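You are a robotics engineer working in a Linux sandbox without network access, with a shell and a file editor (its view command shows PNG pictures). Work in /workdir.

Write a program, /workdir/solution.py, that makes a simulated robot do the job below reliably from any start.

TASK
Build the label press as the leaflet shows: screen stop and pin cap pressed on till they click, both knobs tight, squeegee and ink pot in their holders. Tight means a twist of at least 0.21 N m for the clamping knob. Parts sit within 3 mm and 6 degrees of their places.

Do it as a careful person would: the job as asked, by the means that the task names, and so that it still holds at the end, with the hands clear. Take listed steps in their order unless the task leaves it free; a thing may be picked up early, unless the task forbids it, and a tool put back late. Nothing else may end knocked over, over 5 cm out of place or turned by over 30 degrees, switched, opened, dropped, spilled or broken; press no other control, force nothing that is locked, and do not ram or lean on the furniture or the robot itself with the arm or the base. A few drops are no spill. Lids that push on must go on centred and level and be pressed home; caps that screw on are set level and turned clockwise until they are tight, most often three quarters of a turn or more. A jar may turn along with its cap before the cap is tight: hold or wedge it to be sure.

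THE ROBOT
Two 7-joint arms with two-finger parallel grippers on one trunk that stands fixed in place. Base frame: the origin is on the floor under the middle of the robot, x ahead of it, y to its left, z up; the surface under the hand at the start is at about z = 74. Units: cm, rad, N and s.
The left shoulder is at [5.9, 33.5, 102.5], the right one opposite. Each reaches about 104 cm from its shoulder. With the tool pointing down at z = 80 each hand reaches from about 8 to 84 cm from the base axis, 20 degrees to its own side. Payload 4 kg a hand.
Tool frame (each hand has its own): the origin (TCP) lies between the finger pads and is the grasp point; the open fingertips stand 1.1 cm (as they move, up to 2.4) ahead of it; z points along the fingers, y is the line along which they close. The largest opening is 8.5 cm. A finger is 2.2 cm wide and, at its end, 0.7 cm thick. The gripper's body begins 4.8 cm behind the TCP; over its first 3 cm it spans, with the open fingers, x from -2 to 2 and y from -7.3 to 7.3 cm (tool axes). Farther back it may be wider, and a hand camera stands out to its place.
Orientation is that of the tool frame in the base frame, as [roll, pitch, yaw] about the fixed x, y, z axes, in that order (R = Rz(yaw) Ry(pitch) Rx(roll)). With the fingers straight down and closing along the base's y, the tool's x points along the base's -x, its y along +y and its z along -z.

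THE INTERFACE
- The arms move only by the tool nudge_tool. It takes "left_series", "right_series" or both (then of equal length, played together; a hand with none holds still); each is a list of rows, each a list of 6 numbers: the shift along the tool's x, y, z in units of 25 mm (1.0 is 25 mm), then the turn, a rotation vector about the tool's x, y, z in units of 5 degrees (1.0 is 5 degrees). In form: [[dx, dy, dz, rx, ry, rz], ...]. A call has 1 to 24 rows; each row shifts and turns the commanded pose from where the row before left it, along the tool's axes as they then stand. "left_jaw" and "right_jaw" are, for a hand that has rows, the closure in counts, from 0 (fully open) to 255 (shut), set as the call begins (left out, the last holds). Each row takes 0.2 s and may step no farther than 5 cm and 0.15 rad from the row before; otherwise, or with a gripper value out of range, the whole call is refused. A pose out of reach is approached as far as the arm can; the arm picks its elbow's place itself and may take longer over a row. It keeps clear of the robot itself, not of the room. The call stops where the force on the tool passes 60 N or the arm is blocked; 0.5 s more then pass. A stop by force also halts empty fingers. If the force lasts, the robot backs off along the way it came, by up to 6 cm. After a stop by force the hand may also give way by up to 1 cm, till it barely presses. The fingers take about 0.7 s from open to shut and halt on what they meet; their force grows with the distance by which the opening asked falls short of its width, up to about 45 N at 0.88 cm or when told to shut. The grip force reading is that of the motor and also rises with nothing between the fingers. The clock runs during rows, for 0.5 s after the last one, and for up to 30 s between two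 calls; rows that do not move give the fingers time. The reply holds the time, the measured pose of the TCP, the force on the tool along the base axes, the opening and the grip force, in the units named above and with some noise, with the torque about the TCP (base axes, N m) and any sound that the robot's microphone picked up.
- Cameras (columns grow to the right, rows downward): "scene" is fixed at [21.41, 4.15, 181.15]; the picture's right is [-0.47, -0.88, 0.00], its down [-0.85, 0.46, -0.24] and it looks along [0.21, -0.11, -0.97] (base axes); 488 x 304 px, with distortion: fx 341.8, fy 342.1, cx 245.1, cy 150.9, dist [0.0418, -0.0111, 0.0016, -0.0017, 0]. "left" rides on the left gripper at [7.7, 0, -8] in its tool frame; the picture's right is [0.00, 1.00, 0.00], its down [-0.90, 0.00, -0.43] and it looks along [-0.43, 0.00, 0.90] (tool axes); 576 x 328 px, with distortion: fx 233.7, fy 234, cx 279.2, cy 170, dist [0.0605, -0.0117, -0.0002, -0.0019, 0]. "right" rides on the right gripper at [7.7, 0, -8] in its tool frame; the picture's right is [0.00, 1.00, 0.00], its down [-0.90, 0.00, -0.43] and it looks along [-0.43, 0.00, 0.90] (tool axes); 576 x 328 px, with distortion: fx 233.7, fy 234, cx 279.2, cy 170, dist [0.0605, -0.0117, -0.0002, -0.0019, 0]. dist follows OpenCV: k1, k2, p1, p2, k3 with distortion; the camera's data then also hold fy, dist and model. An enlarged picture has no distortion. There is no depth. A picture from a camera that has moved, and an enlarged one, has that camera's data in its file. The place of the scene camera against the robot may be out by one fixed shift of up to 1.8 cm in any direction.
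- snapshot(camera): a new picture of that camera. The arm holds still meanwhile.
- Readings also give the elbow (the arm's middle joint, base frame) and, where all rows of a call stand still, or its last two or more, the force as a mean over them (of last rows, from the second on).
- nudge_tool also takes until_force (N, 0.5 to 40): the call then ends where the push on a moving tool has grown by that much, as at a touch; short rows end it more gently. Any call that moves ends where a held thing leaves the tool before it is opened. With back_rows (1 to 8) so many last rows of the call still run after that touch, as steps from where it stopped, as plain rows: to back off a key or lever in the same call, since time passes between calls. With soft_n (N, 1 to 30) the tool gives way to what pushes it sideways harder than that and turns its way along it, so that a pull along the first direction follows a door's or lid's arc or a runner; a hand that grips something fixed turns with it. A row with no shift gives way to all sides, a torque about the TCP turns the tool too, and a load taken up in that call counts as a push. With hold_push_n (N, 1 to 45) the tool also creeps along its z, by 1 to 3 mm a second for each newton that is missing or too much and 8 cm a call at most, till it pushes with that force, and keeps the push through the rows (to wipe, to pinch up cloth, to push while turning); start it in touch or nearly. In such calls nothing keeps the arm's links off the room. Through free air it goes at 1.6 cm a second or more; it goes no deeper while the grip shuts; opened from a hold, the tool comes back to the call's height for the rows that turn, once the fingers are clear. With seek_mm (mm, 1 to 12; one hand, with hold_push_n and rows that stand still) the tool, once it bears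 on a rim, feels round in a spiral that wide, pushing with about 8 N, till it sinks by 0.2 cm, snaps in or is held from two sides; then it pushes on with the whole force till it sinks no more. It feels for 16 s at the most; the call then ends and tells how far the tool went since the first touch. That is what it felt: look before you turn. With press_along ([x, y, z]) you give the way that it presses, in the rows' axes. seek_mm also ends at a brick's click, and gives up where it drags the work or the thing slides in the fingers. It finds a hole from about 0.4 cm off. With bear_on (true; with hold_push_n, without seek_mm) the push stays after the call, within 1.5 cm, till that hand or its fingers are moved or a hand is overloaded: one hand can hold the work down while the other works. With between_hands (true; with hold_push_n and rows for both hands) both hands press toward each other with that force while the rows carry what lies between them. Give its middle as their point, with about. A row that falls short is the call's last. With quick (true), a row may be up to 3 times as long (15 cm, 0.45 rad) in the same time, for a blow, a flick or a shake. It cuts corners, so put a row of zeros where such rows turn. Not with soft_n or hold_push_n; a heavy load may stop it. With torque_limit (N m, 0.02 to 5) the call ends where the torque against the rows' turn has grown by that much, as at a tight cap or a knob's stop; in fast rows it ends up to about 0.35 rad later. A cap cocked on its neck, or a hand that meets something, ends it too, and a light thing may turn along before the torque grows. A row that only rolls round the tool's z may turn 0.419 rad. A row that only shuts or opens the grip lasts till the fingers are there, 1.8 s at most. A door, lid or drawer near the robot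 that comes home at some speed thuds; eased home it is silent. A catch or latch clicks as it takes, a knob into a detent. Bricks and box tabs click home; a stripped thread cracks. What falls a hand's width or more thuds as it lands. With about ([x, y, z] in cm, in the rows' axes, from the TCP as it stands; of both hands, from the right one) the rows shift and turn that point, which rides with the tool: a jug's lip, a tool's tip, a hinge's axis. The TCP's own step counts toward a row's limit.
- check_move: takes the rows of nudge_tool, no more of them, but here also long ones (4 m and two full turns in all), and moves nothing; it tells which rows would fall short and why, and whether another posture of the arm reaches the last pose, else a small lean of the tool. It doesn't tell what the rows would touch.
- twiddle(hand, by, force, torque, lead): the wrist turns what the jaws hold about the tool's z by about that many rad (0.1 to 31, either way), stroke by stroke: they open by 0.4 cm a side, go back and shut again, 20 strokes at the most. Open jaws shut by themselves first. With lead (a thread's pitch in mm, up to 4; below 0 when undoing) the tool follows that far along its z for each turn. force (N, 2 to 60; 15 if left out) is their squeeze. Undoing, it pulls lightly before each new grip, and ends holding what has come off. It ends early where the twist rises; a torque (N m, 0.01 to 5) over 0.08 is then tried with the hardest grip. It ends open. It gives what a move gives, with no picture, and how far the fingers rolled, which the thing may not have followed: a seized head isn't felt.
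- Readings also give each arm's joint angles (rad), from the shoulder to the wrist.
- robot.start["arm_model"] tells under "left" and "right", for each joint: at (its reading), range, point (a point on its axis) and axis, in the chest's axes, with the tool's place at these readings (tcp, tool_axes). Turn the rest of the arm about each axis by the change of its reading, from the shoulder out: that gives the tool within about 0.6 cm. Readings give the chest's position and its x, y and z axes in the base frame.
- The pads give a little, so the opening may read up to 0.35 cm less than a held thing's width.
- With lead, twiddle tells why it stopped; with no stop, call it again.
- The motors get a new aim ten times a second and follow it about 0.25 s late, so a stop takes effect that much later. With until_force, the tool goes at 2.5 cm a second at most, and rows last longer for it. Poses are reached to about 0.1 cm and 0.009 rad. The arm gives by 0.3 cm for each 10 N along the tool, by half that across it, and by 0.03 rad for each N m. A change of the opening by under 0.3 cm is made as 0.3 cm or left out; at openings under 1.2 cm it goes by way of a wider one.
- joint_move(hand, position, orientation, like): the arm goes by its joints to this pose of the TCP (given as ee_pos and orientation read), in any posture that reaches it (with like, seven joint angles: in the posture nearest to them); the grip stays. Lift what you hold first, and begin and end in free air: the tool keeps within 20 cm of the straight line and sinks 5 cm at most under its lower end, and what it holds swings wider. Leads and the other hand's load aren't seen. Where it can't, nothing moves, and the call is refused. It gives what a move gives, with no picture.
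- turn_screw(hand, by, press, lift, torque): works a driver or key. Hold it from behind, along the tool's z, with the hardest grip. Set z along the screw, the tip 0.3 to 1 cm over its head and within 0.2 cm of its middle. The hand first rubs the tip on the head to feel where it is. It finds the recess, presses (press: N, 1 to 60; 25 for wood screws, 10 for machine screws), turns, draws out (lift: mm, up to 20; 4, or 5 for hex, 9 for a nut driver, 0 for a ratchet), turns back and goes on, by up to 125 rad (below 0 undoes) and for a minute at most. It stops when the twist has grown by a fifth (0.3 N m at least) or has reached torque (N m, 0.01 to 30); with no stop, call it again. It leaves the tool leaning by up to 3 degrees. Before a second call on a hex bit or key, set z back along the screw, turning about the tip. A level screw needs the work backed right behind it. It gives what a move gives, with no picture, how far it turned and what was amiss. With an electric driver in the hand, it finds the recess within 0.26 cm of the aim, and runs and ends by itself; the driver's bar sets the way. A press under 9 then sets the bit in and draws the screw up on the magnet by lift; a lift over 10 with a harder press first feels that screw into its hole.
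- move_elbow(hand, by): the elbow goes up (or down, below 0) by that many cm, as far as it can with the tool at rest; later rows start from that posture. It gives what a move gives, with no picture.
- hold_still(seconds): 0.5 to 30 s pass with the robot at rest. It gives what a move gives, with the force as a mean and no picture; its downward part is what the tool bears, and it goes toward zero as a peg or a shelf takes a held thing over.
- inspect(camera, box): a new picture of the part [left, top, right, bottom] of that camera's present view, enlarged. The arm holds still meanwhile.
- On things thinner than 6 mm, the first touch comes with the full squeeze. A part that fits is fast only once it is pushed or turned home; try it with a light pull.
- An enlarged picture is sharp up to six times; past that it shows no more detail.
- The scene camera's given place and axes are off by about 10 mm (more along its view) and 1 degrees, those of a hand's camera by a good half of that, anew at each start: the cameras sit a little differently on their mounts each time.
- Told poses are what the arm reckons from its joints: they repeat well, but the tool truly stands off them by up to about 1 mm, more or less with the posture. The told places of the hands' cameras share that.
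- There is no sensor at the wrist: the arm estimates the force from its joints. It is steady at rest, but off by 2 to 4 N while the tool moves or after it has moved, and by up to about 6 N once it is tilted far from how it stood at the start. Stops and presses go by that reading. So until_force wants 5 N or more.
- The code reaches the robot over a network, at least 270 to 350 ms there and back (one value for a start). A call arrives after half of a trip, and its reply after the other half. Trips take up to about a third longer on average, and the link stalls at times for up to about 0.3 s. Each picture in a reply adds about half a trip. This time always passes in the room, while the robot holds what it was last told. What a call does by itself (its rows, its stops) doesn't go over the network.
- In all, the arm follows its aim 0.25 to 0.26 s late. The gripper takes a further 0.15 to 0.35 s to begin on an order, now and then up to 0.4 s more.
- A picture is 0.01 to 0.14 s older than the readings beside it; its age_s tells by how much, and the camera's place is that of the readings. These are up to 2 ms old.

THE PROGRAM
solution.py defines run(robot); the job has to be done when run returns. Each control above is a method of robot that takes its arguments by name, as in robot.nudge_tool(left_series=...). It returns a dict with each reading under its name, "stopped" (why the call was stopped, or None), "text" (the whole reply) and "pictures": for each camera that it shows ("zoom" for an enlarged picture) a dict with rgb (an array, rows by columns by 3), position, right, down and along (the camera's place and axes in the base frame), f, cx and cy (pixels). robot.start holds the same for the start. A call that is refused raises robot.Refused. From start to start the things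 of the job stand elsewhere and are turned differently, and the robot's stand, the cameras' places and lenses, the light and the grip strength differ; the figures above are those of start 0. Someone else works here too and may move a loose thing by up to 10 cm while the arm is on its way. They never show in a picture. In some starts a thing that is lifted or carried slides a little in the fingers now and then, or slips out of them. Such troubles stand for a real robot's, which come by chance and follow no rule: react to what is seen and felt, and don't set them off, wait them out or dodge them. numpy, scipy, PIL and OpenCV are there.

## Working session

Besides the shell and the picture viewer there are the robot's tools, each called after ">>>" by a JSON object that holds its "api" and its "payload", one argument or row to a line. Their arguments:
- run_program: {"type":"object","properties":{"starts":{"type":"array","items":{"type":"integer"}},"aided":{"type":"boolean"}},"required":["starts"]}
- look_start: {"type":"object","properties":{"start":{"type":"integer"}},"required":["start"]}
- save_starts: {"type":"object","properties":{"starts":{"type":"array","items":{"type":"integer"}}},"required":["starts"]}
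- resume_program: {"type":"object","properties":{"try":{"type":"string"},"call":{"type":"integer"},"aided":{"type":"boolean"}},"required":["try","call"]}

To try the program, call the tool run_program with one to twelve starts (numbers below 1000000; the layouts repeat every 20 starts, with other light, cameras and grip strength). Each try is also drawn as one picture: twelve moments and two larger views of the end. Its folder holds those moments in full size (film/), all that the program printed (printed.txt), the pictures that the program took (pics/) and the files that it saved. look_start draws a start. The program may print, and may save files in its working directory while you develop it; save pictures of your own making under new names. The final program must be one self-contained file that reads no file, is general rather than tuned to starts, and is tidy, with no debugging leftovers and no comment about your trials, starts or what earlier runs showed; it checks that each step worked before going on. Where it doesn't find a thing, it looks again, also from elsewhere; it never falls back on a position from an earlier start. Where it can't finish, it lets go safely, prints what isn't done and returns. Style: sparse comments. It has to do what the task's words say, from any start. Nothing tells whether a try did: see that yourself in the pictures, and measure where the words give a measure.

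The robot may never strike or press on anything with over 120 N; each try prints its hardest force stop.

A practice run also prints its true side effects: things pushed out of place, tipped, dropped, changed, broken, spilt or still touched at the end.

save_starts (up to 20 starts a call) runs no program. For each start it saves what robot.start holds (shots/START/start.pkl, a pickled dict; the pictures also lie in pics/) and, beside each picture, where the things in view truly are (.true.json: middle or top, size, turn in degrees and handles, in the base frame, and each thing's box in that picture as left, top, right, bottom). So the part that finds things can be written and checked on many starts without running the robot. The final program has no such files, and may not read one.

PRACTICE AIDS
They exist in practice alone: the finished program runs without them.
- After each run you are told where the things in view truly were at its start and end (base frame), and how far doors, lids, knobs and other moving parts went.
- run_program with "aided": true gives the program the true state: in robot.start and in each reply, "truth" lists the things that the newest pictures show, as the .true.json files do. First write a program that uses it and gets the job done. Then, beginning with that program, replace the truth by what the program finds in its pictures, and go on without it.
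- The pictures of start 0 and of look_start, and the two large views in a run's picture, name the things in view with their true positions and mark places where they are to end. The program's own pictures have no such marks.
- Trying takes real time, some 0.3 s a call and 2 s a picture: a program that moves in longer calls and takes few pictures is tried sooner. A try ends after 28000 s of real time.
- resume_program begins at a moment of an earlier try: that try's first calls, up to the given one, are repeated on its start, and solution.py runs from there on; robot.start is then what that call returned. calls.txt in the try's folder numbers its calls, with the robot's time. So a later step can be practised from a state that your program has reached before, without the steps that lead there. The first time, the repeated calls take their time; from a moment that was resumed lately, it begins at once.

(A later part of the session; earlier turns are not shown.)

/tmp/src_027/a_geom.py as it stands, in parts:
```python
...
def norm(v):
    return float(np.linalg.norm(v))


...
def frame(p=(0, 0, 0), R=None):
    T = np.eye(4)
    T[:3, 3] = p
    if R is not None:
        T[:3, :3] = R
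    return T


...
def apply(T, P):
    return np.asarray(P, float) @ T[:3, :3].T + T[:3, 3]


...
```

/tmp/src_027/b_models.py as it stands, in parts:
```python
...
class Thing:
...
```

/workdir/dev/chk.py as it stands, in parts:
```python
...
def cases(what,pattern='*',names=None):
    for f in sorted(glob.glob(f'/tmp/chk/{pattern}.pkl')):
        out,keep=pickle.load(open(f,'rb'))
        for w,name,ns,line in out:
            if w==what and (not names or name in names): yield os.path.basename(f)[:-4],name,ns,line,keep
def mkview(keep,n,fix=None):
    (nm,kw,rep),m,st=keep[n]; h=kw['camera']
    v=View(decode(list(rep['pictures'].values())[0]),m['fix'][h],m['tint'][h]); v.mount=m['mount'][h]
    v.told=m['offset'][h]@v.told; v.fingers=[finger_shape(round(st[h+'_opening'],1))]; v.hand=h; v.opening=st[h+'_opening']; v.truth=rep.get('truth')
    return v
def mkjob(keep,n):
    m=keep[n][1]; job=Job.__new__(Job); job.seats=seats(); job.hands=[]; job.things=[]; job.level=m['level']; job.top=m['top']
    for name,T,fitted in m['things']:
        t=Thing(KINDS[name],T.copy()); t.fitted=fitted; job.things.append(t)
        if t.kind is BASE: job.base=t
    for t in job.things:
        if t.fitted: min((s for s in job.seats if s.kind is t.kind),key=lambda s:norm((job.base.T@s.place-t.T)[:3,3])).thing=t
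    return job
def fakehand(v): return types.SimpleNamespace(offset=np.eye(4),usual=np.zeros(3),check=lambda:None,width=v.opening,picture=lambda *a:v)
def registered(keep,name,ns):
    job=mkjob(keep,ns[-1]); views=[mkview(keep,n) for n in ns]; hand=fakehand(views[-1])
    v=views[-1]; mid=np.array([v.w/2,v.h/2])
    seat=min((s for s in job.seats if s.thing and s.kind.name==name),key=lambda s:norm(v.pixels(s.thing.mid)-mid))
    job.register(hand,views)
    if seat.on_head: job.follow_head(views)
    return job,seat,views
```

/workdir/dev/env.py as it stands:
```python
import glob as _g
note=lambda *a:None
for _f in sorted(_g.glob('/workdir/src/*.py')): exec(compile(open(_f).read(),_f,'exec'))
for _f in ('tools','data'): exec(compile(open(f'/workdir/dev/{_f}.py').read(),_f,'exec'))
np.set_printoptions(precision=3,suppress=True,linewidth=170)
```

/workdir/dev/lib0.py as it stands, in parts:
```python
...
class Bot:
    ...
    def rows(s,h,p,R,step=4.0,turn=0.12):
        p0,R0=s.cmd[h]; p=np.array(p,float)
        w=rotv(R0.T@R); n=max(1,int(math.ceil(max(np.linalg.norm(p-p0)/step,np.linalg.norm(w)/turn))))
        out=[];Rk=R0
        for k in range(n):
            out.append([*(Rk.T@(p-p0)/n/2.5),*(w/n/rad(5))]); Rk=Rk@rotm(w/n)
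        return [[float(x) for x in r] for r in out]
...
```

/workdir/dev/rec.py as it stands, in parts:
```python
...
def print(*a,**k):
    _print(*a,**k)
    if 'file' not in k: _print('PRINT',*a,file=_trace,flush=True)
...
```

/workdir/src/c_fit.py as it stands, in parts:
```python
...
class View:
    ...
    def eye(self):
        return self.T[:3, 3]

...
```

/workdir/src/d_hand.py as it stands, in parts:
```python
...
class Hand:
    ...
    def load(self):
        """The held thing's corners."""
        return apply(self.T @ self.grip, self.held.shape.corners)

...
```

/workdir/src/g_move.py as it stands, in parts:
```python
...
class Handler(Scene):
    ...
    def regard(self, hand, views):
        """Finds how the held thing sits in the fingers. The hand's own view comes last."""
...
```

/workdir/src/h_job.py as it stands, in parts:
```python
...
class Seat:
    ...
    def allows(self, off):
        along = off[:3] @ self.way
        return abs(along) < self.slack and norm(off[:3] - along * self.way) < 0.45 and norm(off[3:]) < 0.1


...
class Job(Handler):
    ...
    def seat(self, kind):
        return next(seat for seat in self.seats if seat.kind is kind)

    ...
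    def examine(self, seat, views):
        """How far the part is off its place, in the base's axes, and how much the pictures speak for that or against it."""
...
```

```bash
cd /workdir && cat > /tmp/t3.py <<'E'
exec(open('dev/chk.py').read())
import time
old={}; exec(open('/tmp/src_027/g_move.py').read(),globals().copy(),old)
Old=old['Handler']
rng=np.random.default_rng(0); rows=[]; got=[]
note=lambda *a:got.append(a)
for k,(run,name,ns,line,keep) in enumerate(cases('regard',sys.argv[1])):
    if k%int(sys.argv[3]) and '313' not in run: continue
    job=mkjob(keep,ns[-1]); views=[mkview(keep,n) for n in ns]; v=views[-1]; hand=fakehand(v)
    held=keep[ns[-1]][1]['held']
    if v.hand not in held: continue
    nm,grip=held[v.hand]; hand.held=Thing(KINDS[nm],np.eye(4)); hand.grip=grip.copy()
    if len(ns)>1 and views[0].hand==v.hand: views=views[1:]
    t=time.time(); f0=Old.regard(job,hand,views); g0=hand.grip; t0=time.time()-t
    hand.grip=grip.copy(); t=time.time(); f1=job.regard(hand,views); g1=hand.grip; t1=time.time()-t
    C=hand.held.shape.corners
    d=np.linalg.norm(apply(g0,C)-apply(g1,C),axis=1).max()
    s=rng.choice([-1,1])*rng.uniform(0.5,min(3.2,hand.held.shape.radius*0.8)) if hand.held.shape.radius>1 else 0.5
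    hand.grip=frame([s,0,0])@g1; f2=job.regard(hand,views); d2=np.linalg.norm(apply(hand.grip,C)-apply(g1,C),axis=1).max()
    rows.append((run,name,ns[-1],d,f0.support,f0.weakest,f1.support,f1.weakest,s,d2,f2.support,f2.weakest,t0,t1))
pickle.dump(rows,open('/tmp/t3_%s.pkl'%sys.argv[2],'wb'))
E
export OMP_NUM_THREADS=1; (timeout 550 python3 /tmp/t3.py '028*' a 2 &  timeout 550 python3 /tmp/t3.py '027*' b 2; wait) 2>&1 | tail -20
python3 - <<'E'
import pickle,numpy as np
R=sum((pickle.load(open(f'/tmp/t3_{x}.pkl','rb')) for x in 'ab'),[])
print(len(R),np.mean([r[-2] for r in R]),np.mean([r[-1] for r in R]))
for r in R:
    if r[3]>0.1: print('DIFF',r[:3],np.round(r[3:8],2))
for r in R:
    if r[9]>0.3: print('MISS',r[:3],np.round(r[6:12],2))
E
```

```text
555 0.14691802359916067 0.3792171611442222
DIFF ('028_start301', 'platen post', 207) [0.3  0.62 0.49 0.65 0.57]
DIFF ('028_start301', 'press head', 353) [0.26 0.2  0.19 0.25 0.21]
DIFF ('028_start302', 'hinge pin', 462) [1.15 0.55 0.46 0.47 0.39]
DIFF ('028_start302', 'ink pot', 771) [0.34 0.39 0.35 0.45 0.4 ]
DIFF ('028_start303', 'platen post', 203) [0.18 0.61 0.44 0.75 0.57]
DIFF ('028_start307', 'hinge pin', 354) [0.58 0.63 0.48 0.68 0.58]
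DIFF ('028_start308', 'hinge pin', 355) [0.53 0.67 0.46 0.72 0.59]
DIFF ('028_start308', 'hinge pin', 375) [0.33 0.41 0.33 0.47 0.46]
DIFF ('028_start313', 'clamp bar', 564) [3.49 0.16 0.08 0.41 0.33]
DIFF ('028_start313', 'clamp bar', 568) [3.64 0.2  0.06 0.28 0.25]
DIFF ('028_start313', 'clamp bar', 588) [2.06 0.38 0.12 0.57 0.52]
DIFF ('028_start313', 'clamp bar', 593) [2.13 0.39 0.12 0.78 0.69]
DIFF ('028_start313', 'clamp bar', 596) [2.2  0.37 0.1  0.82 0.75]
DIFF ('028_start316', 'hinge pin', 330) [0.53 0.62 0.42 0.67 0.51]
DIFF ('027_start215', 'hinge block', 281) [0.55 0.36 0.2  0.41 0.28]
DIFF ('027_start215', 'hinge pin', 360) [0.31 0.5  0.43 0.54 0.52]
DIFF ('027_start218', 'hinge pin', 363) [0.65 0.48 0.41 0.55 0.54]
DIFF ('027_start219', 'hinge pin', 335) [0.19 0.59 0.4  0.66 0.52]
DIFF ('027_start219', 'hinge pin', 355) [0.63 0.51 0.36 0.55 0.49]
DIFF ('027_start224', 'platen post', 201) [0.25 0.62 0.46 0.66 0.58]
DIFF ('027_start225', 'screen', 609) [0.52 0.39 0.14 0.43 0.31]
DIFF ('027_start232', 'platen post', 242) [0.27 0.68 0.44 0.71 0.51]
MISS ('028_start300', 'screen stop', 154) [0.74 0.69 0.96 0.42 0.73 0.69]
MISS ('028_start300', 'hinge pin', 349) [0.5  0.33 2.83 0.74 0.5  0.3 ]
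MISS ('028_start300', 'hinge pin', 369) [ 0.54  0.3  -1.96  1.96  0.5   0.42]
MISS ('028_start300', 'clamp bar', 527) [ 0.69  0.55 -1.54  1.    0.47  0.45]
MISS ('028_start300', 'knob', 550) [0.71 0.69 1.49 0.44 0.49 0.48]
MISS ('028_start301', 'screen stop', 179) [ 0.52  0.39 -2.03  2.01  0.2   0.13]
MISS ('028_start301', 'platen post', 207) [ 0.65  0.57 -2.19  2.31  0.51  0.28]
MISS ('028_start301', 'platen', 249) [0.8  0.7  2.04 2.04 0.39 0.12]
MISS ('028_start301', 'hinge block', 283) [0.67 0.53 1.41 0.39 0.58 0.48]
MISS ('028_start301', 'press head', 341) [0.56 0.41 2.18 0.51 0.33 0.32]
MISS ('028_start301', 'press head', 353) [ 0.25  0.21 -2.75  0.5   0.4   0.24]
MISS ('028_start301', 'press head', 359) [ 0.37  0.29 -2.63  2.62  0.21  0.14]
MISS ('028_start301', 'press head', 371) [ 0.44  0.19 -2.87  2.82  0.28  0.18]
MISS ('028_start301', 'press head', 386) [ 0.16  0.14 -0.66  0.66  0.19  0.16]
MISS ('028_start301', 'hinge pin', 468) [ 0.69  0.5  -1.72  0.79  0.59  0.32]
MISS ('028_start301', 'hinge pin', 488) [0.54 0.49 1.12 0.38 0.59 0.55]
MISS ('028_start301', 'pin cap', 540) [0.39 0.37 0.54 0.39 0.44 0.41]
MISS ('028_start301', 'knob', 650) [0.66 0.63 1.16 0.62 0.42 0.31]
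MISS ('028_start301', 'ink pot', 785) [0.26 0.23 1.6  0.67 0.25 0.24]
MISS ('028_start301', 'squeegee', 823) [ 0.93  0.85 -3.08  2.71  0.77  0.19]
MISS ('028_start302', 'screen stop', 158) [ 0.73  0.68 -1.36  1.11  0.37  0.32]
MISS ('028_start302', 'screen stop', 167) [ 0.75  0.68 -1.57  2.14  0.41  0.4 ]
MISS ('028_start302', 'platen post', 238) [ 0.62  0.44 -2.3   4.33  0.71  0.53]
MISS ('028_start302', 'platen post', 248) [0.82 0.71 1.33 1.47 0.45 0.32]
MISS ('028_start302', 'hinge block', 299) [ 0.58  0.54 -1.93  0.35  0.65  0.52]
MISS ('028_start302', 'hinge block', 380) [ 0.6   0.52 -2.48  0.32  0.62  0.45]
MISS ('028_start302', 'hinge pin', 441) [0.5  0.41 2.47 2.21 0.5  0.42]
MISS ('028_start302', 'hinge pin', 462) [0.47 0.39 3.11 3.82 0.42 0.37]
MISS ('028_start302', 'screen', 586) [0.77 0.75 3.08 3.11 0.64 0.35]
MISS ('028_start302', 'screen', 594) [ 0.87  0.73 -3.13  3.12  0.58  0.19]
MISS ('028_start302', 'clamp bar', 621) [ 0.63  0.54 -2.9   0.65  0.48  0.3 ]
MISS ('028_start302', 'knob', 645) [ 0.74  0.72 -0.97  0.33  0.68  0.62]
MISS ('028_start302', 'squeegee', 839) [0.63 0.57 3.01 3.03 0.05 0.04]
MISS ('028_start302', 'squeegee', 847) [0.63 0.28 2.48 2.16 0.26 0.18]
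MISS ('028_start302', 'squeegee', 853) [ 0.59  0.34 -2.16  0.86  0.4   0.3 ]
MISS ('028_start303', 'screen stop', 166) [0.78 0.74 1.74 1.85 0.48 0.37]
MISS ('028_start303', 'hinge block', 253) [ 0.75  0.67 -2.77  0.31  0.67  0.63]
MISS ('028_start303', 'hinge block', 287) [0.55 0.5  1.66 0.59 0.53 0.48]
MISS ('028_start303', 'press head', 311) [ 0.72  0.7  -3.11  0.84  0.4   0.22]
MISS ('028_start303', 'hinge pin', 355) [0.49 0.49 1.15 1.12 0.44 0.36]
MISS ('028_start303', 'pin cap', 393) [ 0.65  0.55 -0.67  0.47  0.53  0.31]
MISS ('028_start303', 'pin cap', 431) [0.66 0.54 0.94 0.38 0.8  0.78]
MISS ('028_start305', 'screen stop', 180) [0.69 0.65 2.06 0.58 0.5  0.4 ]
MISS ('028_start305', 'screen stop', 189) [ 0.68  0.59 -0.57  2.95  0.41  0.35]
MISS ('028_start305', 'hinge pin', 363) [0.5  0.37 2.83 2.76 0.43 0.31]
MISS ('028_start305', 'hinge pin', 383) [ 0.62  0.59 -1.53  0.75  0.43  0.35]
MISS ('028_start305', 'clamp bar', 652) [ 0.76  0.75 -1.23  0.48  0.58  0.56]
MISS ('028_start305', 'knob', 675) [ 0.73  0.67 -1.35  0.5   0.65  0.52]
MISS ('028_start305', 'knob', 683) [0.69 0.64 1.01 0.32 0.55 0.53]
MISS ('028_start305', 'knob', 733) [0.74 0.7  0.84 0.33 0.71 0.65]
MISS ('028_start305', 'squeegee', 834) [ 0.76  0.54 -2.69  0.31  0.66  0.49]
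MISS ('028_start306', 'screen stop', 151) [0.62 0.59 1.65 0.5  0.54 0.41]
MISS ('028_start306', 'screen stop', 176) [0.69 0.61 2.09 1.2  0.31 0.25]
MISS ('028_start306', 'screen stop', 184) [0.65 0.61 1.79 0.73 0.48 0.37]
MISS ('028_start306', 'hinge block', 298) [0.68 0.55 2.96 0.82 0.3  0.25]
MISS ('028_start306', 'press head', 344) [0.13 0.09 1.92 1.23 0.14 0.12]
MISS ('028_start306', 'press head', 350) [0.19 0.13 0.74 0.78 0.14 0.13]
MISS ('028_start306', 'hinge pin', 388) [0.5  0.49 3.15 2.42 0.25 0.22]
MISS ('028_start306', 'knob', 553) [ 0.72  0.69 -0.69  0.33  0.69  0.61]
MISS ('028_start306', 'knob', 608) [0.68 0.63 1.45 0.5  0.61 0.53]
MISS ('028_start307', 'screen stop', 162) [ 0.75  0.69 -0.61  2.11  0.48  0.38]
MISS ('028_start307', 'hinge block', 249) [0.59 0.55 2.96 0.36 0.64 0.57]
MISS ('028_start307', 'hinge block', 259) [ 0.58  0.54 -2.97  0.32  0.61  0.52]
MISS ('028_start307', 'press head', 316) [ 0.64  0.58 -2.85  0.61  0.48  0.34]
MISS ('028_start307', 'hinge pin', 354) [0.68 0.58 1.84 0.8  0.59 0.42]
MISS ('028_start307', 'hinge pin', 364) [0.6  0.4  0.94 0.99 0.58 0.41]
MISS ('028_start307', 'ink pot', 644) [0.59 0.49 2.18 2.17 0.25 0.19]
MISS ('028_start307', 'squeegee', 674) [ 0.81  0.46 -2.66  1.76  0.81  0.34]
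MISS ('028_start308', 'screen stop', 165) [0.55 0.55 1.9  0.48 0.54 0.49]
MISS ('028_start308', 'screen stop', 173) [ 0.62  0.6  -1.54  0.32  0.51  0.42]
MISS ('028_start308', 'hinge block', 292) [0.64 0.61 2.61 2.46 0.27 0.13]
MISS ('028_start308', 'press head', 329) [ 0.62  0.52 -2.87  0.88  0.48  0.34]
MISS ('028_start308', 'hinge pin', 375) [0.47 0.46 2.63 2.01 0.47 0.32]
MISS ('028_start308', 'squeegee', 697) [ 0.76  0.52 -2.72  0.48  0.65  0.5 ]
MISS ('028_start313', 'screen stop', 157) [0.5  0.41 2.19 2.16 0.27 0.13]
MISS ('028_start313', 'screen stop', 181) [0.62 0.55 2.18 0.63 0.51 0.42]
MISS ('028_start313', 'screen stop', 190) [0.63 0.62 1.79 0.37 0.51 0.33]
MISS ('028_start313', 'platen post', 220) [0.72 0.61 2.07 0.34 0.64 0.59]
MISS ('028_start313', 'hinge block', 275) [0.66 0.62 1.79 0.33 0.57 0.48]
MISS ('028_start313', 'hinge block', 303) [ 0.66  0.59 -0.83  0.48  0.63  0.53]
MISS ('028_start313', 'hinge block', 308) [ 0.58  0.47 -2.35  0.31  0.57  0.4 ]
MISS ('028_start313', 'hinge pin', 362) [0.55 0.49 2.73 1.64 0.46 0.33]
MISS ('028_start313', 'hinge pin', 377) [0.64 0.49 2.7  2.04 0.43 0.36]
MISS ('028_start313', 'hinge pin', 382) [0.39 0.29 3.19 1.27 0.49 0.29]
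MISS ('028_start313', 'clamp bar', 504) [0.11 0.11 2.83 2.78 0.19 0.12]
MISS ('028_start313', 'clamp bar', 543) [ 0.81  0.78 -2.02  2.8   0.57  0.46]
MISS ('028_start313', 'clamp bar', 547) [ 0.57  0.49 -2.93  2.01  0.46  0.41]
MISS ('028_start313', 'clamp bar', 564) [ 0.41  0.33 -0.73  0.8   0.24  0.2 ]
MISS ('028_start313', 'clamp bar', 568) [ 0.28  0.25 -1.39  0.96  0.42  0.38]
MISS ('028_start313', 'clamp bar', 588) [0.57 0.52 0.97 0.61 0.77 0.66]
MISS ('028_start313', 'knob', 623) [0.72 0.64 1.01 0.37 0.43 0.42]
MISS ('028_start313', 'knob', 626) [0.75 0.69 0.66 0.66 0.21 0.17]
MISS ('028_start313', 'knob', 669) [ 0.73  0.71 -1.37  0.84  0.21  0.17]
MISS ('028_start313', 'knob', 674) [ 0.74  0.7  -1.05  1.01  0.25  0.19]
MISS ('028_start313', 'knob', 677) [0.75 0.68 0.72 0.35 0.58 0.55]
MISS ('028_start313', 'ink pot', 759) [ 0.53  0.43 -1.63  1.61  0.13  0.08]
MISS ('028_start313', 'squeegee', 782) [0.86 0.53 2.15 0.46 0.28 0.28]
MISS ('028_start313', 'squeegee', 789) [ 0.92  0.82 -1.17  0.84  0.85  0.3 ]
MISS ('028_start313', 'squeegee', 792) [ 0.92  0.82 -2.05  1.26  0.7   0.31]
MISS ('028_start314', 'screen stop', 160) [0.49 0.36 2.2  0.49 0.32 0.31]
MISS ('028_start314', 'platen post', 186) [ 0.71  0.51 -2.17  0.35  0.71  0.63]
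MISS ('028_start314', 'platen post', 194) [ 0.71  0.51 -1.57  0.81  0.53  0.42]
MISS ('028_start314', 'hinge block', 282) [ 0.54  0.32 -1.42  0.71  0.52  0.46]
MISS ('028_start314', 'press head', 317) [0.79 0.72 2.08 1.22 0.42 0.22]
MISS ('028_start314', 'hinge pin', 352) [0.39 0.38 1.79 1.85 0.35 0.29]
MISS ('028_start314', 'pin cap', 414) [ 0.63  0.48 -0.51  0.3   0.61  0.48]
MISS ('028_start314', 'pin cap', 428) [ 0.69  0.61 -0.64  0.47  0.57  0.51]
MISS ('028_start314', 'screen', 480) [0.65 0.58 3.13 3.15 0.37 0.24]
MISS ('028_start314', 'clamp bar', 504) [0.45 0.37 1.72 0.4  0.75 0.63]
MISS ('028_start314', 'knob', 564) [ 0.68  0.65 -1.14  0.67  0.61  0.55]
MISS ('028_start314', 'squeegee', 754) [0.65 0.51 0.61 0.4  0.72 0.42]
MISS ('028_start314', 'squeegee', 762) [ 0.6   0.41 -3.05  0.48  0.55  0.26]
MISS ('028_start316', 'screen stop', 152) [ 0.81  0.72 -0.78  0.42  0.82  0.74]
MISS ('028_start316', 'screen stop', 160) [ 0.82  0.72 -1.91  2.54  0.65  0.6 ]
MISS ('028_start316', 'hinge block', 248) [0.63 0.5  2.55 0.35 0.62 0.58]
MISS ('028_start316', 'hinge block', 271) [0.82 0.76 2.37 1.73 0.24 0.16]
MISS ('028_start316', 'press head', 304) [0.49 0.45 0.98 0.31 0.55 0.41]
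MISS ('028_start316', 'hinge pin', 350) [0.55 0.54 1.65 0.87 0.44 0.31]
MISS ('028_start316', 'hinge pin', 502) [0.64 0.62 1.05 0.48 0.66 0.64]
MISS ('028_start316', 'pin cap', 545) [ 0.26  0.24 -1.2   1.21  0.32  0.3 ]
MISS ('028_start316', 'clamp bar', 647) [0.72 0.7  2.74 2.69 0.38 0.32]
MISS ('028_start316', 'knob', 689) [ 0.64  0.57 -1.08  0.83  0.41  0.36]
MISS ('028_start316', 'knob', 771) [ 0.76  0.7  -1.45  0.47  0.62  0.54]
MISS ('028_start316', 'knob', 797) [0.67 0.62 1.47 0.7  0.49 0.41]
MISS ('028_start316', 'ink pot', 880) [0.49 0.38 1.96 1.07 0.31 0.24]
MISS ('028_start316', 'squeegee', 906) [0.81 0.38 2.6  0.99 0.39 0.26]
MISS ('028_start316', 'squeegee', 915) [ 0.8   0.34 -2.21  1.1   0.69  0.22]
MISS ('028_start332', 'screen stop', 200) [0.7  0.67 1.11 0.57 0.52 0.41]
MISS ('028_start332', 'hinge block', 286) [ 0.78  0.71 -1.95  1.01  0.42  0.28]
MISS ('028_start332', 'hinge block', 294) [ 0.59  0.54 -2.55  0.6   0.56  0.3 ]
MISS ('028_start332', 'hinge block', 322) [0.65 0.62 0.8  0.35 0.64 0.47]
MISS ('028_start332', 'hinge pin', 393) [0.59 0.46 2.08 2.05 0.43 0.41]
MISS ('028_start332', 'clamp bar', 560) [ 0.78  0.77 -2.38  0.47  0.37  0.22]
MISS ('028_start332', 'clamp bar', 592) [ 0.73  0.61 -3.12  0.45  0.53  0.41]
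MISS ('028_start332', 'knob', 620) [ 0.71  0.61 -1.16  1.02  0.39  0.32]
MISS ('028_start332', 'squeegee', 851) [0.64 0.55 2.33 0.32 0.62 0.36]
MISS ('027_start211', 'screen stop', 216) [ 0.71  0.67 -1.9   2.94  0.39  0.28]
MISS ('027_start211', 'platen post', 245) [ 0.69  0.5  -2.15  2.63  0.64  0.17]
MISS ('027_start211', 'platen', 271) [0.81 0.78 2.47 0.38 0.51 0.46]
MISS ('027_start211', 'hinge block', 305) [0.66 0.63 2.7  1.21 0.36 0.33]
MISS ('027_start211', 'hinge block', 328) [0.72 0.61 0.51 0.33 0.65 0.59]
MISS ('027_start211', 'hinge pin', 389) [0.72 0.55 2.83 2.25 0.48 0.4 ]
MISS ('027_start211', 'hinge pin', 409) [ 0.62  0.58 -1.96  1.19  0.5   0.33]
MISS ('027_start211', 'pin cap', 464) [ 0.6   0.48 -0.82  0.33  0.65  0.56]
MISS ('027_start211', 'clamp bar', 569) [ 0.73  0.66 -1.54  0.46  0.61  0.58]
MISS ('027_start211', 'knob', 593) [0.69 0.62 1.49 0.51 0.45 0.41]
MISS ('027_start211', 'knob', 601) [0.62 0.57 1.18 0.41 0.46 0.42]
MISS ('027_start211', 'squeegee', 760) [0.75 0.55 1.92 0.91 0.6  0.13]
MISS ('027_start213', 'screen stop', 165) [0.16 0.13 1.03 4.09 0.3  0.28]
MISS ('027_start213', 'screen stop', 189) [ 0.6   0.54 -2.03  0.98  0.4   0.27]
MISS ('027_start214', 'screen stop', 164) [ 0.62  0.56 -2.1   2.71  0.29  0.2 ]
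MISS ('027_start214', 'press head', 304) [ 0.48  0.43 -2.75  2.75  0.1   0.08]
MISS ('027_start214', 'press head', 312) [ 0.67  0.66 -2.63  0.42  0.51  0.46]
MISS ('027_start214', 'pin cap', 475) [ 0.77  0.67 -0.84  0.51  0.6   0.42]
MISS ('027_start214', 'pin cap', 500) [0.65 0.56 0.67 0.33 0.71 0.69]
MISS ('027_start214', 'pin cap', 515) [0.52 0.42 0.54 0.35 0.69 0.65]
MISS ('027_start214', 'screen', 572) [0.63 0.56 1.04 0.48 0.51 0.44]
MISS ('027_start214', 'knob', 631) [0.69 0.57 1.16 0.37 0.58 0.52]
MISS ('027_start214', 'knob', 656) [0.67 0.61 1.43 0.31 0.58 0.57]
MISS ('027_start214', 'knob', 704) [ 0.71  0.69 -0.86  0.34  0.69  0.65]
MISS ('027_start215', 'screen stop', 158) [ 0.49  0.32 -1.57  0.32  0.44  0.4 ]
MISS ('027_start215', 'hinge block', 248) [ 0.7   0.59 -1.93  0.35  0.69  0.66]
MISS ('027_start215', 'hinge block', 281) [ 0.41  0.28 -2.48  0.41  0.48  0.35]
MISS ('027_start215', 'press head', 304) [ 0.71  0.69 -2.42  1.14  0.41  0.31]
MISS ('027_start215', 'hinge pin', 350) [0.49 0.48 2.47 2.48 0.38 0.19]
MISS ('027_start215', 'hinge pin', 360) [0.54 0.52 3.11 2.79 0.41 0.37]
MISS ('027_start215', 'clamp bar', 513) [ 0.64  0.58 -3.13  0.39  0.63  0.46]
MISS ('027_start215', 'knob', 546) [ 0.7   0.66 -0.97  0.55  0.55  0.53]
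MISS ('027_start215', 'ink pot', 666) [0.46 0.41 2.11 1.29 0.29 0.28]
MISS ('027_start215', 'squeegee', 736) [ 0.65  0.49 -1.7   0.48  0.8   0.45]
MISS ('027_start215', 'squeegee', 762) [0.76 0.58 3.01 0.37 0.57 0.56]
MISS ('027_start216', 'screen stop', 157) [ 0.79  0.75 -1.56  0.94  0.48  0.45]
MISS ('027_start216', 'press head', 332) [0.61 0.49 1.66 0.82 0.25 0.21]
MISS ('027_start216', 'hinge pin', 378) [ 0.68  0.5  -1.2   1.19  0.53  0.18]
MISS ('027_start216', 'screen', 488) [0.35 0.13 0.84 0.98 0.36 0.19]
MISS ('027_start216', 'clamp bar', 556) [ 0.72  0.66 -2.    0.63  0.42  0.35]
MISS ('027_start216', 'knob', 650) [0.59 0.56 0.79 0.52 0.48 0.41]
MISS ('027_start216', 'knob', 679) [ 0.67  0.66 -1.12  0.87  0.38  0.32]
MISS ('027_start216', 'squeegee', 796) [ 0.81  0.32 -2.79  1.48  0.4   0.25]
MISS ('027_start217', 'platen post', 203) [ 0.79  0.63 -0.58  0.35  0.68  0.6 ]
MISS ('027_start217', 'hinge block', 265) [ 0.67  0.65 -1.49  0.36  0.66  0.6 ]
MISS ('027_start217', 'hinge pin', 362) [0.55 0.53 0.84 0.49 0.56 0.54]
MISS ('027_start217', 'pin cap', 425) [ 0.75  0.66 -0.79  0.31  0.59  0.46]
MISS ('027_start217', 'screen', 492) [ 0.77  0.71 -1.66  1.57  0.62  0.44]
MISS ('027_start217', 'clamp bar', 520) [ 0.73  0.57 -3.14  0.34  0.59  0.43]
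MISS ('027_start217', 'clamp bar', 528) [ 0.68  0.55 -2.59  2.56  0.41  0.19]
MISS ('027_start217', 'knob', 556) [ 0.66  0.64 -0.77  0.32  0.42  0.33]
MISS ('027_start217', 'knob', 601) [ 0.69  0.65 -1.35  0.69  0.42  0.35]
MISS ('027_start217', 'knob', 609) [0.69 0.68 1.01 0.31 0.62 0.58]
MISS ('027_start217', 'ink pot', 683) [0.42 0.4  1.1  0.47 0.47 0.4 ]
MISS ('027_start218', 'screen stop', 162) [ 0.58  0.52 -1.9   2.8   0.42  0.35]
MISS ('027_start218', 'platen post', 187) [0.79 0.71 1.71 0.67 0.56 0.4 ]
MISS ('027_start218', 'platen post', 197) [0.75 0.64 2.18 0.45 0.7  0.6 ]
MISS ('027_start218', 'press head', 315) [0.59 0.53 2.96 1.13 0.44 0.3 ]
MISS ('027_start218', 'hinge pin', 353) [ 0.52  0.43 -2.02  1.3   0.46  0.4 ]
MISS ('027_start218', 'pin cap', 421) [0.38 0.36 0.9  0.36 0.45 0.42]
MISS ('027_start218', 'ink pot', 692) [0.5  0.49 1.55 0.49 0.46 0.37]
MISS ('027_start218', 'squeegee', 722) [0.86 0.48 3.1  2.85 0.7  0.18]
MISS ('027_start219', 'hinge block', 275) [0.68 0.61 1.78 0.38 0.58 0.46]
MISS ('027_start219', 'press head', 309) [ 0.63  0.51 -2.97  2.97  0.49  0.18]
MISS ('027_start219', 'clamp bar', 488) [ 0.63  0.51 -1.36  0.31  0.53  0.51]
MISS ('027_start219', 'knob', 519) [ 0.68  0.63 -1.    0.35  0.61  0.59]
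MISS ('027_start219', 'knob', 572) [ 0.77  0.76 -1.28  0.7   0.35  0.28]
MISS ('027_start224', 'screen stop', 173) [0.54 0.43 2.15 0.4  0.39 0.36]
MISS ('027_start224', 'platen post', 209) [0.72 0.48 1.97 0.39 0.68 0.65]
MISS ('027_start224', 'hinge block', 264) [0.75 0.67 2.97 1.73 0.29 0.22]
MISS ('027_start224', 'hinge pin', 366) [0.6  0.5  1.81 1.83 0.41 0.26]
MISS ('027_start224', 'clamp bar', 500) [0.75 0.63 2.65 0.58 0.48 0.4 ]
MISS ('027_start224', 'knob', 582) [ 0.42  0.39 -1.04  0.39  0.43  0.4 ]
MISS ('027_start224', 'ink pot', 651) [0.53 0.52 1.21 1.21 0.2  0.17]
MISS ('027_start224', 'squeegee', 674) [ 0.8   0.35 -0.5   0.37  0.81  0.58]
MISS ('027_start224', 'squeegee', 684) [ 0.81  0.38 -2.8   2.6   0.76  0.21]
MISS ('027_start225', 'screen stop', 217) [0.77 0.72 0.74 0.93 0.57 0.54]
MISS ('027_start225', 'platen post', 245) [ 0.35  0.15 -1.99  2.04  0.38  0.29]
MISS ('027_start225', 'platen post', 253) [0.51 0.18 2.28 0.85 0.35 0.27]
MISS ('027_start225', 'hinge block', 307) [0.26 0.19 3.15 3.17 0.21 0.19]
MISS ('027_start225', 'hinge block', 315) [0.31 0.21 1.86 1.9  0.23 0.21]
MISS ('027_start225', 'hinge block', 341) [0.33 0.21 2.53 2.54 0.27 0.24]
MISS ('027_start225', 'press head', 364) [0.52 0.33 1.79 1.02 0.29 0.23]
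MISS ('027_start225', 'press head', 372) [0.48 0.18 2.83 0.85 0.28 0.27]
MISS ('027_start225', 'press head', 384) [ 0.41  0.18 -1.29  0.38  0.41  0.21]
MISS ('027_start225', 'press head', 401) [0.31 0.21 2.57 2.19 0.37 0.26]
MISS ('027_start225', 'press head', 429) [0.56 0.31 0.75 0.78 0.58 0.48]
MISS ('027_start225', 'hinge pin', 457) [0.72 0.56 1.56 1.52 0.48 0.29]
MISS ('027_start225', 'hinge pin', 477) [0.63 0.46 1.79 1.79 0.45 0.31]
MISS ('027_start225', 'pin cap', 558) [ 0.42  0.29 -0.82  0.79  0.31  0.26]
MISS ('027_start225', 'screen', 601) [0.25 0.11 2.08 0.49 0.36 0.2 ]
MISS ('027_start225', 'screen', 609) [ 0.43  0.31 -0.83  0.33  0.56  0.54]
MISS ('027_start225', 'clamp bar', 637) [ 0.33  0.15 -2.35  2.36  0.17  0.15]
MISS ('027_start225', 'knob', 661) [0.3  0.26 1.31 0.77 0.3  0.26]
MISS ('027_start225', 'knob', 722) [0.29 0.26 0.54 0.54 0.3  0.28]
MISS ('027_start225', 'ink pot', 807) [ 0.16  0.14 -1.49  1.47  0.26  0.2 ]
MISS ('027_start225', 'ink pot', 816) [0.18 0.17 1.94 0.86 0.33 0.22]
MISS ('027_start225', 'ink pot', 828) [0.15 0.13 1.92 0.79 0.29 0.23]
MISS ('027_start225', 'ink pot', 840) [0.19 0.18 2.24 1.56 0.34 0.29]
MISS ('027_start225', 'ink pot', 870) [ 0.29  0.22 -0.8   0.83  0.21  0.17]
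MISS ('027_start225', 'ink pot', 879) [ 0.32  0.2  -1.18  1.2   0.19  0.14]
MISS ('027_start225', 'squeegee', 985) [0.7  0.59 1.69 0.36 0.56 0.35]
MISS ('027_start229', 'screen stop', 154) [0.56 0.48 1.51 0.78 0.44 0.38]
MISS ('027_start229', 'screen stop', 163) [0.54 0.4  1.75 0.9  0.31 0.3 ]
MISS ('027_start229', 'hinge block', 293) [ 0.59  0.52 -1.39  0.71  0.49  0.43]
MISS ('027_start229', 'hinge pin', 344) [0.59 0.45 1.48 1.4  0.5  0.35]
MISS ('027_start229', 'hinge pin', 364) [0.56 0.48 1.39 1.31 0.54 0.45]
MISS ('027_start229', 'clamp bar', 542) [ 0.65  0.62 -2.89  2.91  0.27  0.09]
MISS ('027_start229', 'knob', 623) [0.7  0.7  0.51 0.35 0.42 0.34]
MISS ('027_start229', 'ink pot', 687) [0.45 0.38 1.74 1.3  0.31 0.29]
MISS ('027_start229', 'ink pot', 695) [ 0.48  0.33 -1.63  1.6   0.2   0.19]
MISS ('027_start232', 'screen stop', 206) [ 0.27  0.22 -0.92  0.37  0.61  0.56]
MISS ('027_start232', 'screen stop', 215) [ 0.75  0.73 -1.49  3.45  0.37  0.35]
MISS ('027_start232', 'platen post', 242) [0.71 0.51 2.3  0.4  0.65 0.53]
MISS ('027_start232', 'hinge block', 301) [ 0.79  0.77 -2.38  0.92  0.61  0.46]
MISS ('027_start232', 'hinge block', 325) [0.76 0.68 1.34 0.39 0.6  0.46]
MISS ('027_start232', 'hinge block', 333) [ 0.86  0.85 -2.43  1.11  0.46  0.35]
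MISS ('027_start232', 'hinge pin', 405) [0.55 0.52 2.08 3.09 0.43 0.37]
MISS ('027_start232', 'knob', 606) [ 0.63  0.58 -0.89  0.36  0.59  0.53]
```

```bash
cd /workdir && cat > /tmp/t4.py <<'E'
exec(open('dev/chk.py').read())
rows=[]
for run,name,ns,line,keep in cases('examine',sys.argv[1]):
    try: job,seat,views=registered(keep,name,ns)
    except Shifted: continue
    off,proof=job.examine(seat,views)
    rows.append((run,name,ns[-1],bool(seat.allows(off)),proof))
pickle.dump(rows,open('/tmp/t4_%s.pkl'%sys.argv[2],'wb'))
E
export OMP_NUM_THREADS=1; (timeout 560 python3 /tmp/t4.py '028*' a &  timeout 560 python3 /tmp/t4.py '027*' b; wait) 2>&1 | tail -5
python3 - <<'E'
import pickle,numpy as np,collections
R=sum((pickle.load(open(f'/tmp/t4_{x}.pkl','rb')) for x in 'ab'),[])
by=collections.defaultdict(list)
for r in R: by[r[1]].append(r)
for k,v in by.items():
    p=np.array([r[4] for r in v]); ok=np.array([r[3] for r in v])
    print(k,len(v),'allowed',ok.sum(),'pct',np.percentile(p,[5,25,50]).round(2),' '.join(f'{r[0][-3:]}:{r[2]}:{r[4]:.2f}{"" if r[3] else "!"}' for r in v if r[4]<0.02 or not r[3]))
E
```

```text
screen stop 23 allowed 23 pct [0.24 0.33 0.37] 
platen post 23 allowed 23 pct [0.06 0.22 0.27] 
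platen 28 allowed 28 pct [0.27 0.37 0.39] 
hinge block 46 allowed 46 pct [0.21 0.26 0.29] 
press head 23 allowed 23 pct [0.16 0.19 0.25] 
hinge pin 168 allowed 168 pct [-0.02  0.1   0.21] 302:477:0.01 303:457:-0.02 306:672:-0.10 308:400:0.00 313:731:0.01 314:372:-0.04 316:383:-0.01 316:389:-0.12 316:398:-0.05 316:406:-0.10 316:416:-0.10 316:519:-0.01 214:772:0.00 219:430:-0.10 225:584:-0.05 229:386:0.01
pin cap 23 allowed 23 pct [0.12 0.2  0.26] 
screen 23 allowed 23 pct [0.22 0.29 0.35] 
clamp bar 23 allowed 23 pct [0.06 0.22 0.26] 313:605:-0.14
knob 92 allowed 92 pct [0.09 0.16 0.21] 313:707:-0.01
ink pot 23 allowed 23 pct [0.27 0.3  0.33] 
squeegee 23 allowed 23 pct [0.13 0.17 0.26] 
```

```bash
cd /workdir && awk '/# 34[0-9] /{f=1} f{print} /# 46[0-9] /{exit}' runs/028_start316/trace.txt | grep -v -e ' insp ' -e ' snap ' | cut -c1-190 | head -120
```

```text
 # 341 547.0 nudge r4 [42.52, -7.28, 85.49] F[1.8, 1.6, -2.7] w8.49 {'right_jaw': 0} 
register [-0.134 0.054 0.074 0.001 0.003 0.001] 0.51 316
register [-0.002 0.013 0.014 -0.001 0.001 0.001] 0.71 60
regard hinge pin (([-0.01, 0. , 0.02, -0. , 0.01, -0.01]), 0.36, 0.55) (([ 0.18, -0.01, -0.14, -0. , -0.02, -0. ]), 0.29, 0.44)
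line up [-0.02 -1.179 0.119 -0.014 0. -0.007]
 # 346 551.6 nudge l2 [53.01, 1.17, 81.9] F[-1.8, 2.5, -0.7] w2.23 
register [-0.005 0.014 -0.004 0.002 -0. 0. ] 0.52 318
register [-0.066 -0.02 0.012 -0.001 0.001 -0.001] 0.62 78
regard hinge pin (([-0.08, 0. , 0.1 , -0. , -0. , -0. ]), 0.33, 0.51) (([ 0.2 , -0. , -0.16, 0. , -0.02, 0.01]), 0.38, 0.54)
line up [ 0.003 -0.019 0.065 0.002 -0. -0.002]
 # 351 555.4 nudge l1 [53.04, 1.26, 82.01] F[-1.6, 2.3, -0.9] w2.23 
 # 352 557.6 nudge l22 [53.07, -0.22, 81.85] F[-1.2, 2.2, -1.0] w2.23 {'until_force': 12} stopped in row 5 (left hand): TOUCH
short 12.99
 # 353 575.0 nudge l3 [53.29, -0.51, 81.93] F[-2.2, 7.3, -2.1] w2.23 {'hold_push_n': 15, 'press_along': [-1.0, 0.0, 0.02], 'seek_mm': 3} the left tool went since the first touch: [0.25, -0.2
short 12.71
 # 354 576.6 nudge l22 [53.36, -0.68, 82.03] F[-0.7, 1.4, -1.3] w2.23 {'until_force': 12} stopped in row 3 (left hand): TOUCH
short 12.54
 # 355 589.3 nudge l3 [53.76, -8.62, 82.91] F[-0.9, 1.6, -2.0] w2.23 {'hold_push_n': 15, 'press_along': [-1.0, 0.01, 0.01], 'seek_mm': 4} the left tool went since the first touch: [0.28, -7.
short 4.54
 # 356 593.9 nudge l19 [53.88, -13.26, 83.34] F[1.3, 4.4, 4.8] w2.23 {'until_force': 12} 
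short -0.06
 # 357 check right hand would fall short: row 8, 9, 10 (row 8: joint 4, 6 at its end (1 is at the shoulder); short by 2.2 cm and 0.227 rad; another posture of the arm reaches the last pose)
 # 358 check right hand would fall short: row 4, 5, 6, 7, 8, 9, 10, 11, 12 (row 4: joint 4 at its end (1 is at the shoulder); short by 4.2 cm and 0.0 rad; another posture of the arm reaches 
 # 359 check right hand would fall short: row 4, 5, 6, 7, 8 (row 4: joint 4 at its end (1 is at the shoulder); short by 4.2 cm and 0.0 rad; another posture of the arm reaches the last pose)
 # 360 597.1 nudge r4 [42.46, -7.39, 101.07] F[1.9, 1.7, -5.2] w8.49 
 # 361 604.9 joint r0 [33.99, -60.02, 106.09] F[0.0, -0.2, 0.5] w8.49 
 # 363 606.3 nudge r1 [33.85, -59.84, 105.93] F[-0.1, 0.0, 1.1] w8.49 
 # 364 608.1 nudge l1 [53.8, -13.37, 83.33] F[-1.0, 1.7, -0.5] w3.13 {'left_jaw': 163} 
 # 365 609.4 nudge l2 [53.63, -13.47, 84.99] F[-1.0, 1.1, -0.5] w3.13 
 # 366 610.6 nudge l2 [53.65, -13.44, 89.93] F[-0.9, 1.4, -1.4] w3.13 
 # 367 612.4 nudge l1 [53.65, -13.45, 89.96] F[-0.8, 1.4, -0.9] w8.53 {'left_jaw': 0} 
register [-0.052 0.118 0.115 -0.002 0.005 -0.007] 0.25 583
PRINT the base is not where it was
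CHECKPOINT 369
 # 371 619.1 nudge l17 [34.16, 59.9, 106.16] F[-0.9, 0.6, -1.4] w8.53 
 # 373 626.3 joint r0 [39.01, -21.1, 107.35] F[1.7, 0.1, -1.5] w8.49 
 # 375 627.7 nudge r1 [38.81, -20.89, 107.35] F[2.3, 0.0, -1.6] w8.49 {'right_jaw': 0} 
base again [ 0.04 -0.23 -0.01 -0. 0. -0.01] 0.7
 # 379 637.6 joint r0 [49.85, -15.2, 101.0] F[1.0, -1.2, -1.1] w8.49 
 # 381 639.2 nudge r2 [49.78, -15.06, 96.0] F[1.7, -0.5, -0.3] w8.49 {'right_jaw': 0} 
register [-0.033 0.105 0.028 -0.001 0. 0.001] 0.54 507
examine hinge pin [-0.131 -0.057 -0.076 0. 0.006 0.005] 0.28 181 -0.38 4.8
 # 386 644.3 nudge r10 [53.48, -24.01, 92.59] F[1.4, -2.0, 2.0] w8.49 {'right_jaw': 0} 
 # 387 646.3 move_ r0 [53.45, -24.05, 92.56] F[-0.3, -2.2, 1.3] w8.49 {'by': 5.6} 
register [ 0.009 0.014 0.038 -0.004 0.001 0.002] 0.54 593
examine hinge pin [ 0.266 0.101 -0.364 0. -0.022 -0.014] 0.25 77 0.24 1.9
 # 392 654.6 nudge r19 [46.01, -6.22, 92.67] F[1.0, -0.5, -3.7] w8.49 {'right_jaw': 0} 
 # 393 656.0 nudge r2 [46.09, -6.24, 101.04] F[2.0, 2.0, -4.7] w8.49 
 # 394 662.6 joint r0 [46.08, -6.32, 101.03] F[0.4, 0.5, -3.2] w8.49 
 # 396 664.2 nudge r2 [46.05, -6.19, 92.56] F[2.0, 0.9, -1.9] w8.49 {'right_jaw': 0} 
register [ 0.019 0.149 0.013 0.002 -0.001 0.003] 0.51 494
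examine hinge pin [ 0.154 -0.106 -0.006 0. -0.006 0.006] 0.2 169 -0.39 6.3
 # 400 670.7 nudge r12 [33.77, -59.67, 105.72] F[0.1, -1.8, -0.1] w8.49 
 # 402 676.0 joint l0 [50.58, -11.37, 101.01] F[-0.7, 1.5, -0.7] w8.53 
 # 404 677.6 nudge l2 [50.71, -11.2, 95.99] F[-0.5, 2.0, -1.6] w8.53 {'left_jaw': 0} 
register [ 0.049 0.146 0.023 0.002 -0.002 0.002] 0.63 665
examine hinge pin [-0.244 0.023 -0.068 0. -0. 0. ] 0.22 185 -0.34 4.7
 # 409 681.6 nudge l5 [49.85, -4.64, 93.02] F[0.4, 4.0, -2.6] w8.53 {'left_jaw': 0} 
 # 410 686.2 move_ l0 [51.5, -4.72, 93.41] F[-1.7, 3.9, -2.5] w8.53 {'by': 4.22} 
 # 413 693.6 nudge l6 [42.12, -10.01, 92.96] F[-1.9, 1.7, -1.5] w8.53 {'left_jaw': 0} 
 # 414 694.8 nudge l1 [44.04, -10.39, 93.04] F[-1.2, 0.7, -1.7] w8.53 
register [-0.006 0.11 0.059 0.001 0.001 0.006] 0.5 386
examine hinge pin [ 0.067 -0.228 -0.108 0. 0.009 0.015] 0.17 180 -0.42 5.4
PRINT the hinge pin is not in its place
CHECKPOINT 416
hint [ 53. -21.1 80.5]
 # 418 702.8 nudge l16 [34.3, 60.14, 105.99] F[-0.2, 1.5, -0.5] w8.53 
 # 420 706.2 joint r0 [49.59, -21.0, 100.98] F[1.0, -0.4, -2.0] w8.49 
 # 422 708.4 nudge r1 [49.36, -21.02, 97.39] F[2.4, 0.6, -0.5] w8.49 {'right_jaw': 0} 
hint [ 59.5 -18.7 74.9]
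 # 427 712.8 nudge r2 [55.82, -18.44, 97.36] F[2.6, 0.8, -2.5] w8.49 {'right_jaw': 0} 
hint [56.5 9. 75.3]
 # 431 718.4 nudge r10 [33.96, -59.71, 106.19] F[1.3, -1.7, 0.6] w8.49 
 # 433 730.4 joint l0 [52.93, 9.0, 101.01] F[-0.9, 1.0, -0.3] w8.53 
 # 435 731.8 nudge l1 [53.02, 9.13, 97.38] F[-1.7, 0.4, 0.5] w8.53 {'left_jaw': 0} 
found cradle [56.46 8.83 75.29] 90 [-0. 0. 1.] 1.67
 # 439 737.9 nudge l12 [34.2, 60.05, 106.03] F[-1.2, 0.1, -1.3] w8.53 
 # 441 742.2 joint r0 [49.64, -22.0, 101.01] F[2.2, -1.3, -1.2] w8.49 
 # 443 743.6 nudge r1 [49.47, -21.73, 100.35] F[2.2, -1.1, -2.1] w8.49 {'right_jaw': 0} 
 # 446 752.1 joint r0 [51.67, -35.58, 101.01] F[0.5, -2.3, 0.5] w8.49 
 # 448 753.7 nudge r2 [51.63, -35.4, 95.83] F[-0.8, -1.0, 0.9] w8.49 {'right_jaw': 0} 
 # 452 760.9 nudge r19 [44.42, -9.03, 95.82] F[3.6, 0.2, -2.8] w8.49 {'right_jaw': 0} 
 # 453 762.7 move_ r0 [44.51, -9.1, 95.84] F[1.1, 1.5, -2.5] w8.49 {'by': 4.67} 
places (([ 53.6, -12.1, 76.3]), 0.46)
 # 457 768.9 nudge r11 [50.29, -13.27, 93.68] F[1.3, 0.9, -1.5] w8.49 {'right_jaw': 0} 
 # 461 773.2 nudge r10 [54.22, -23.11, 89.99] F[0.3, -3.2, 2.2] w8.49 {'right_jaw': 0} 
```

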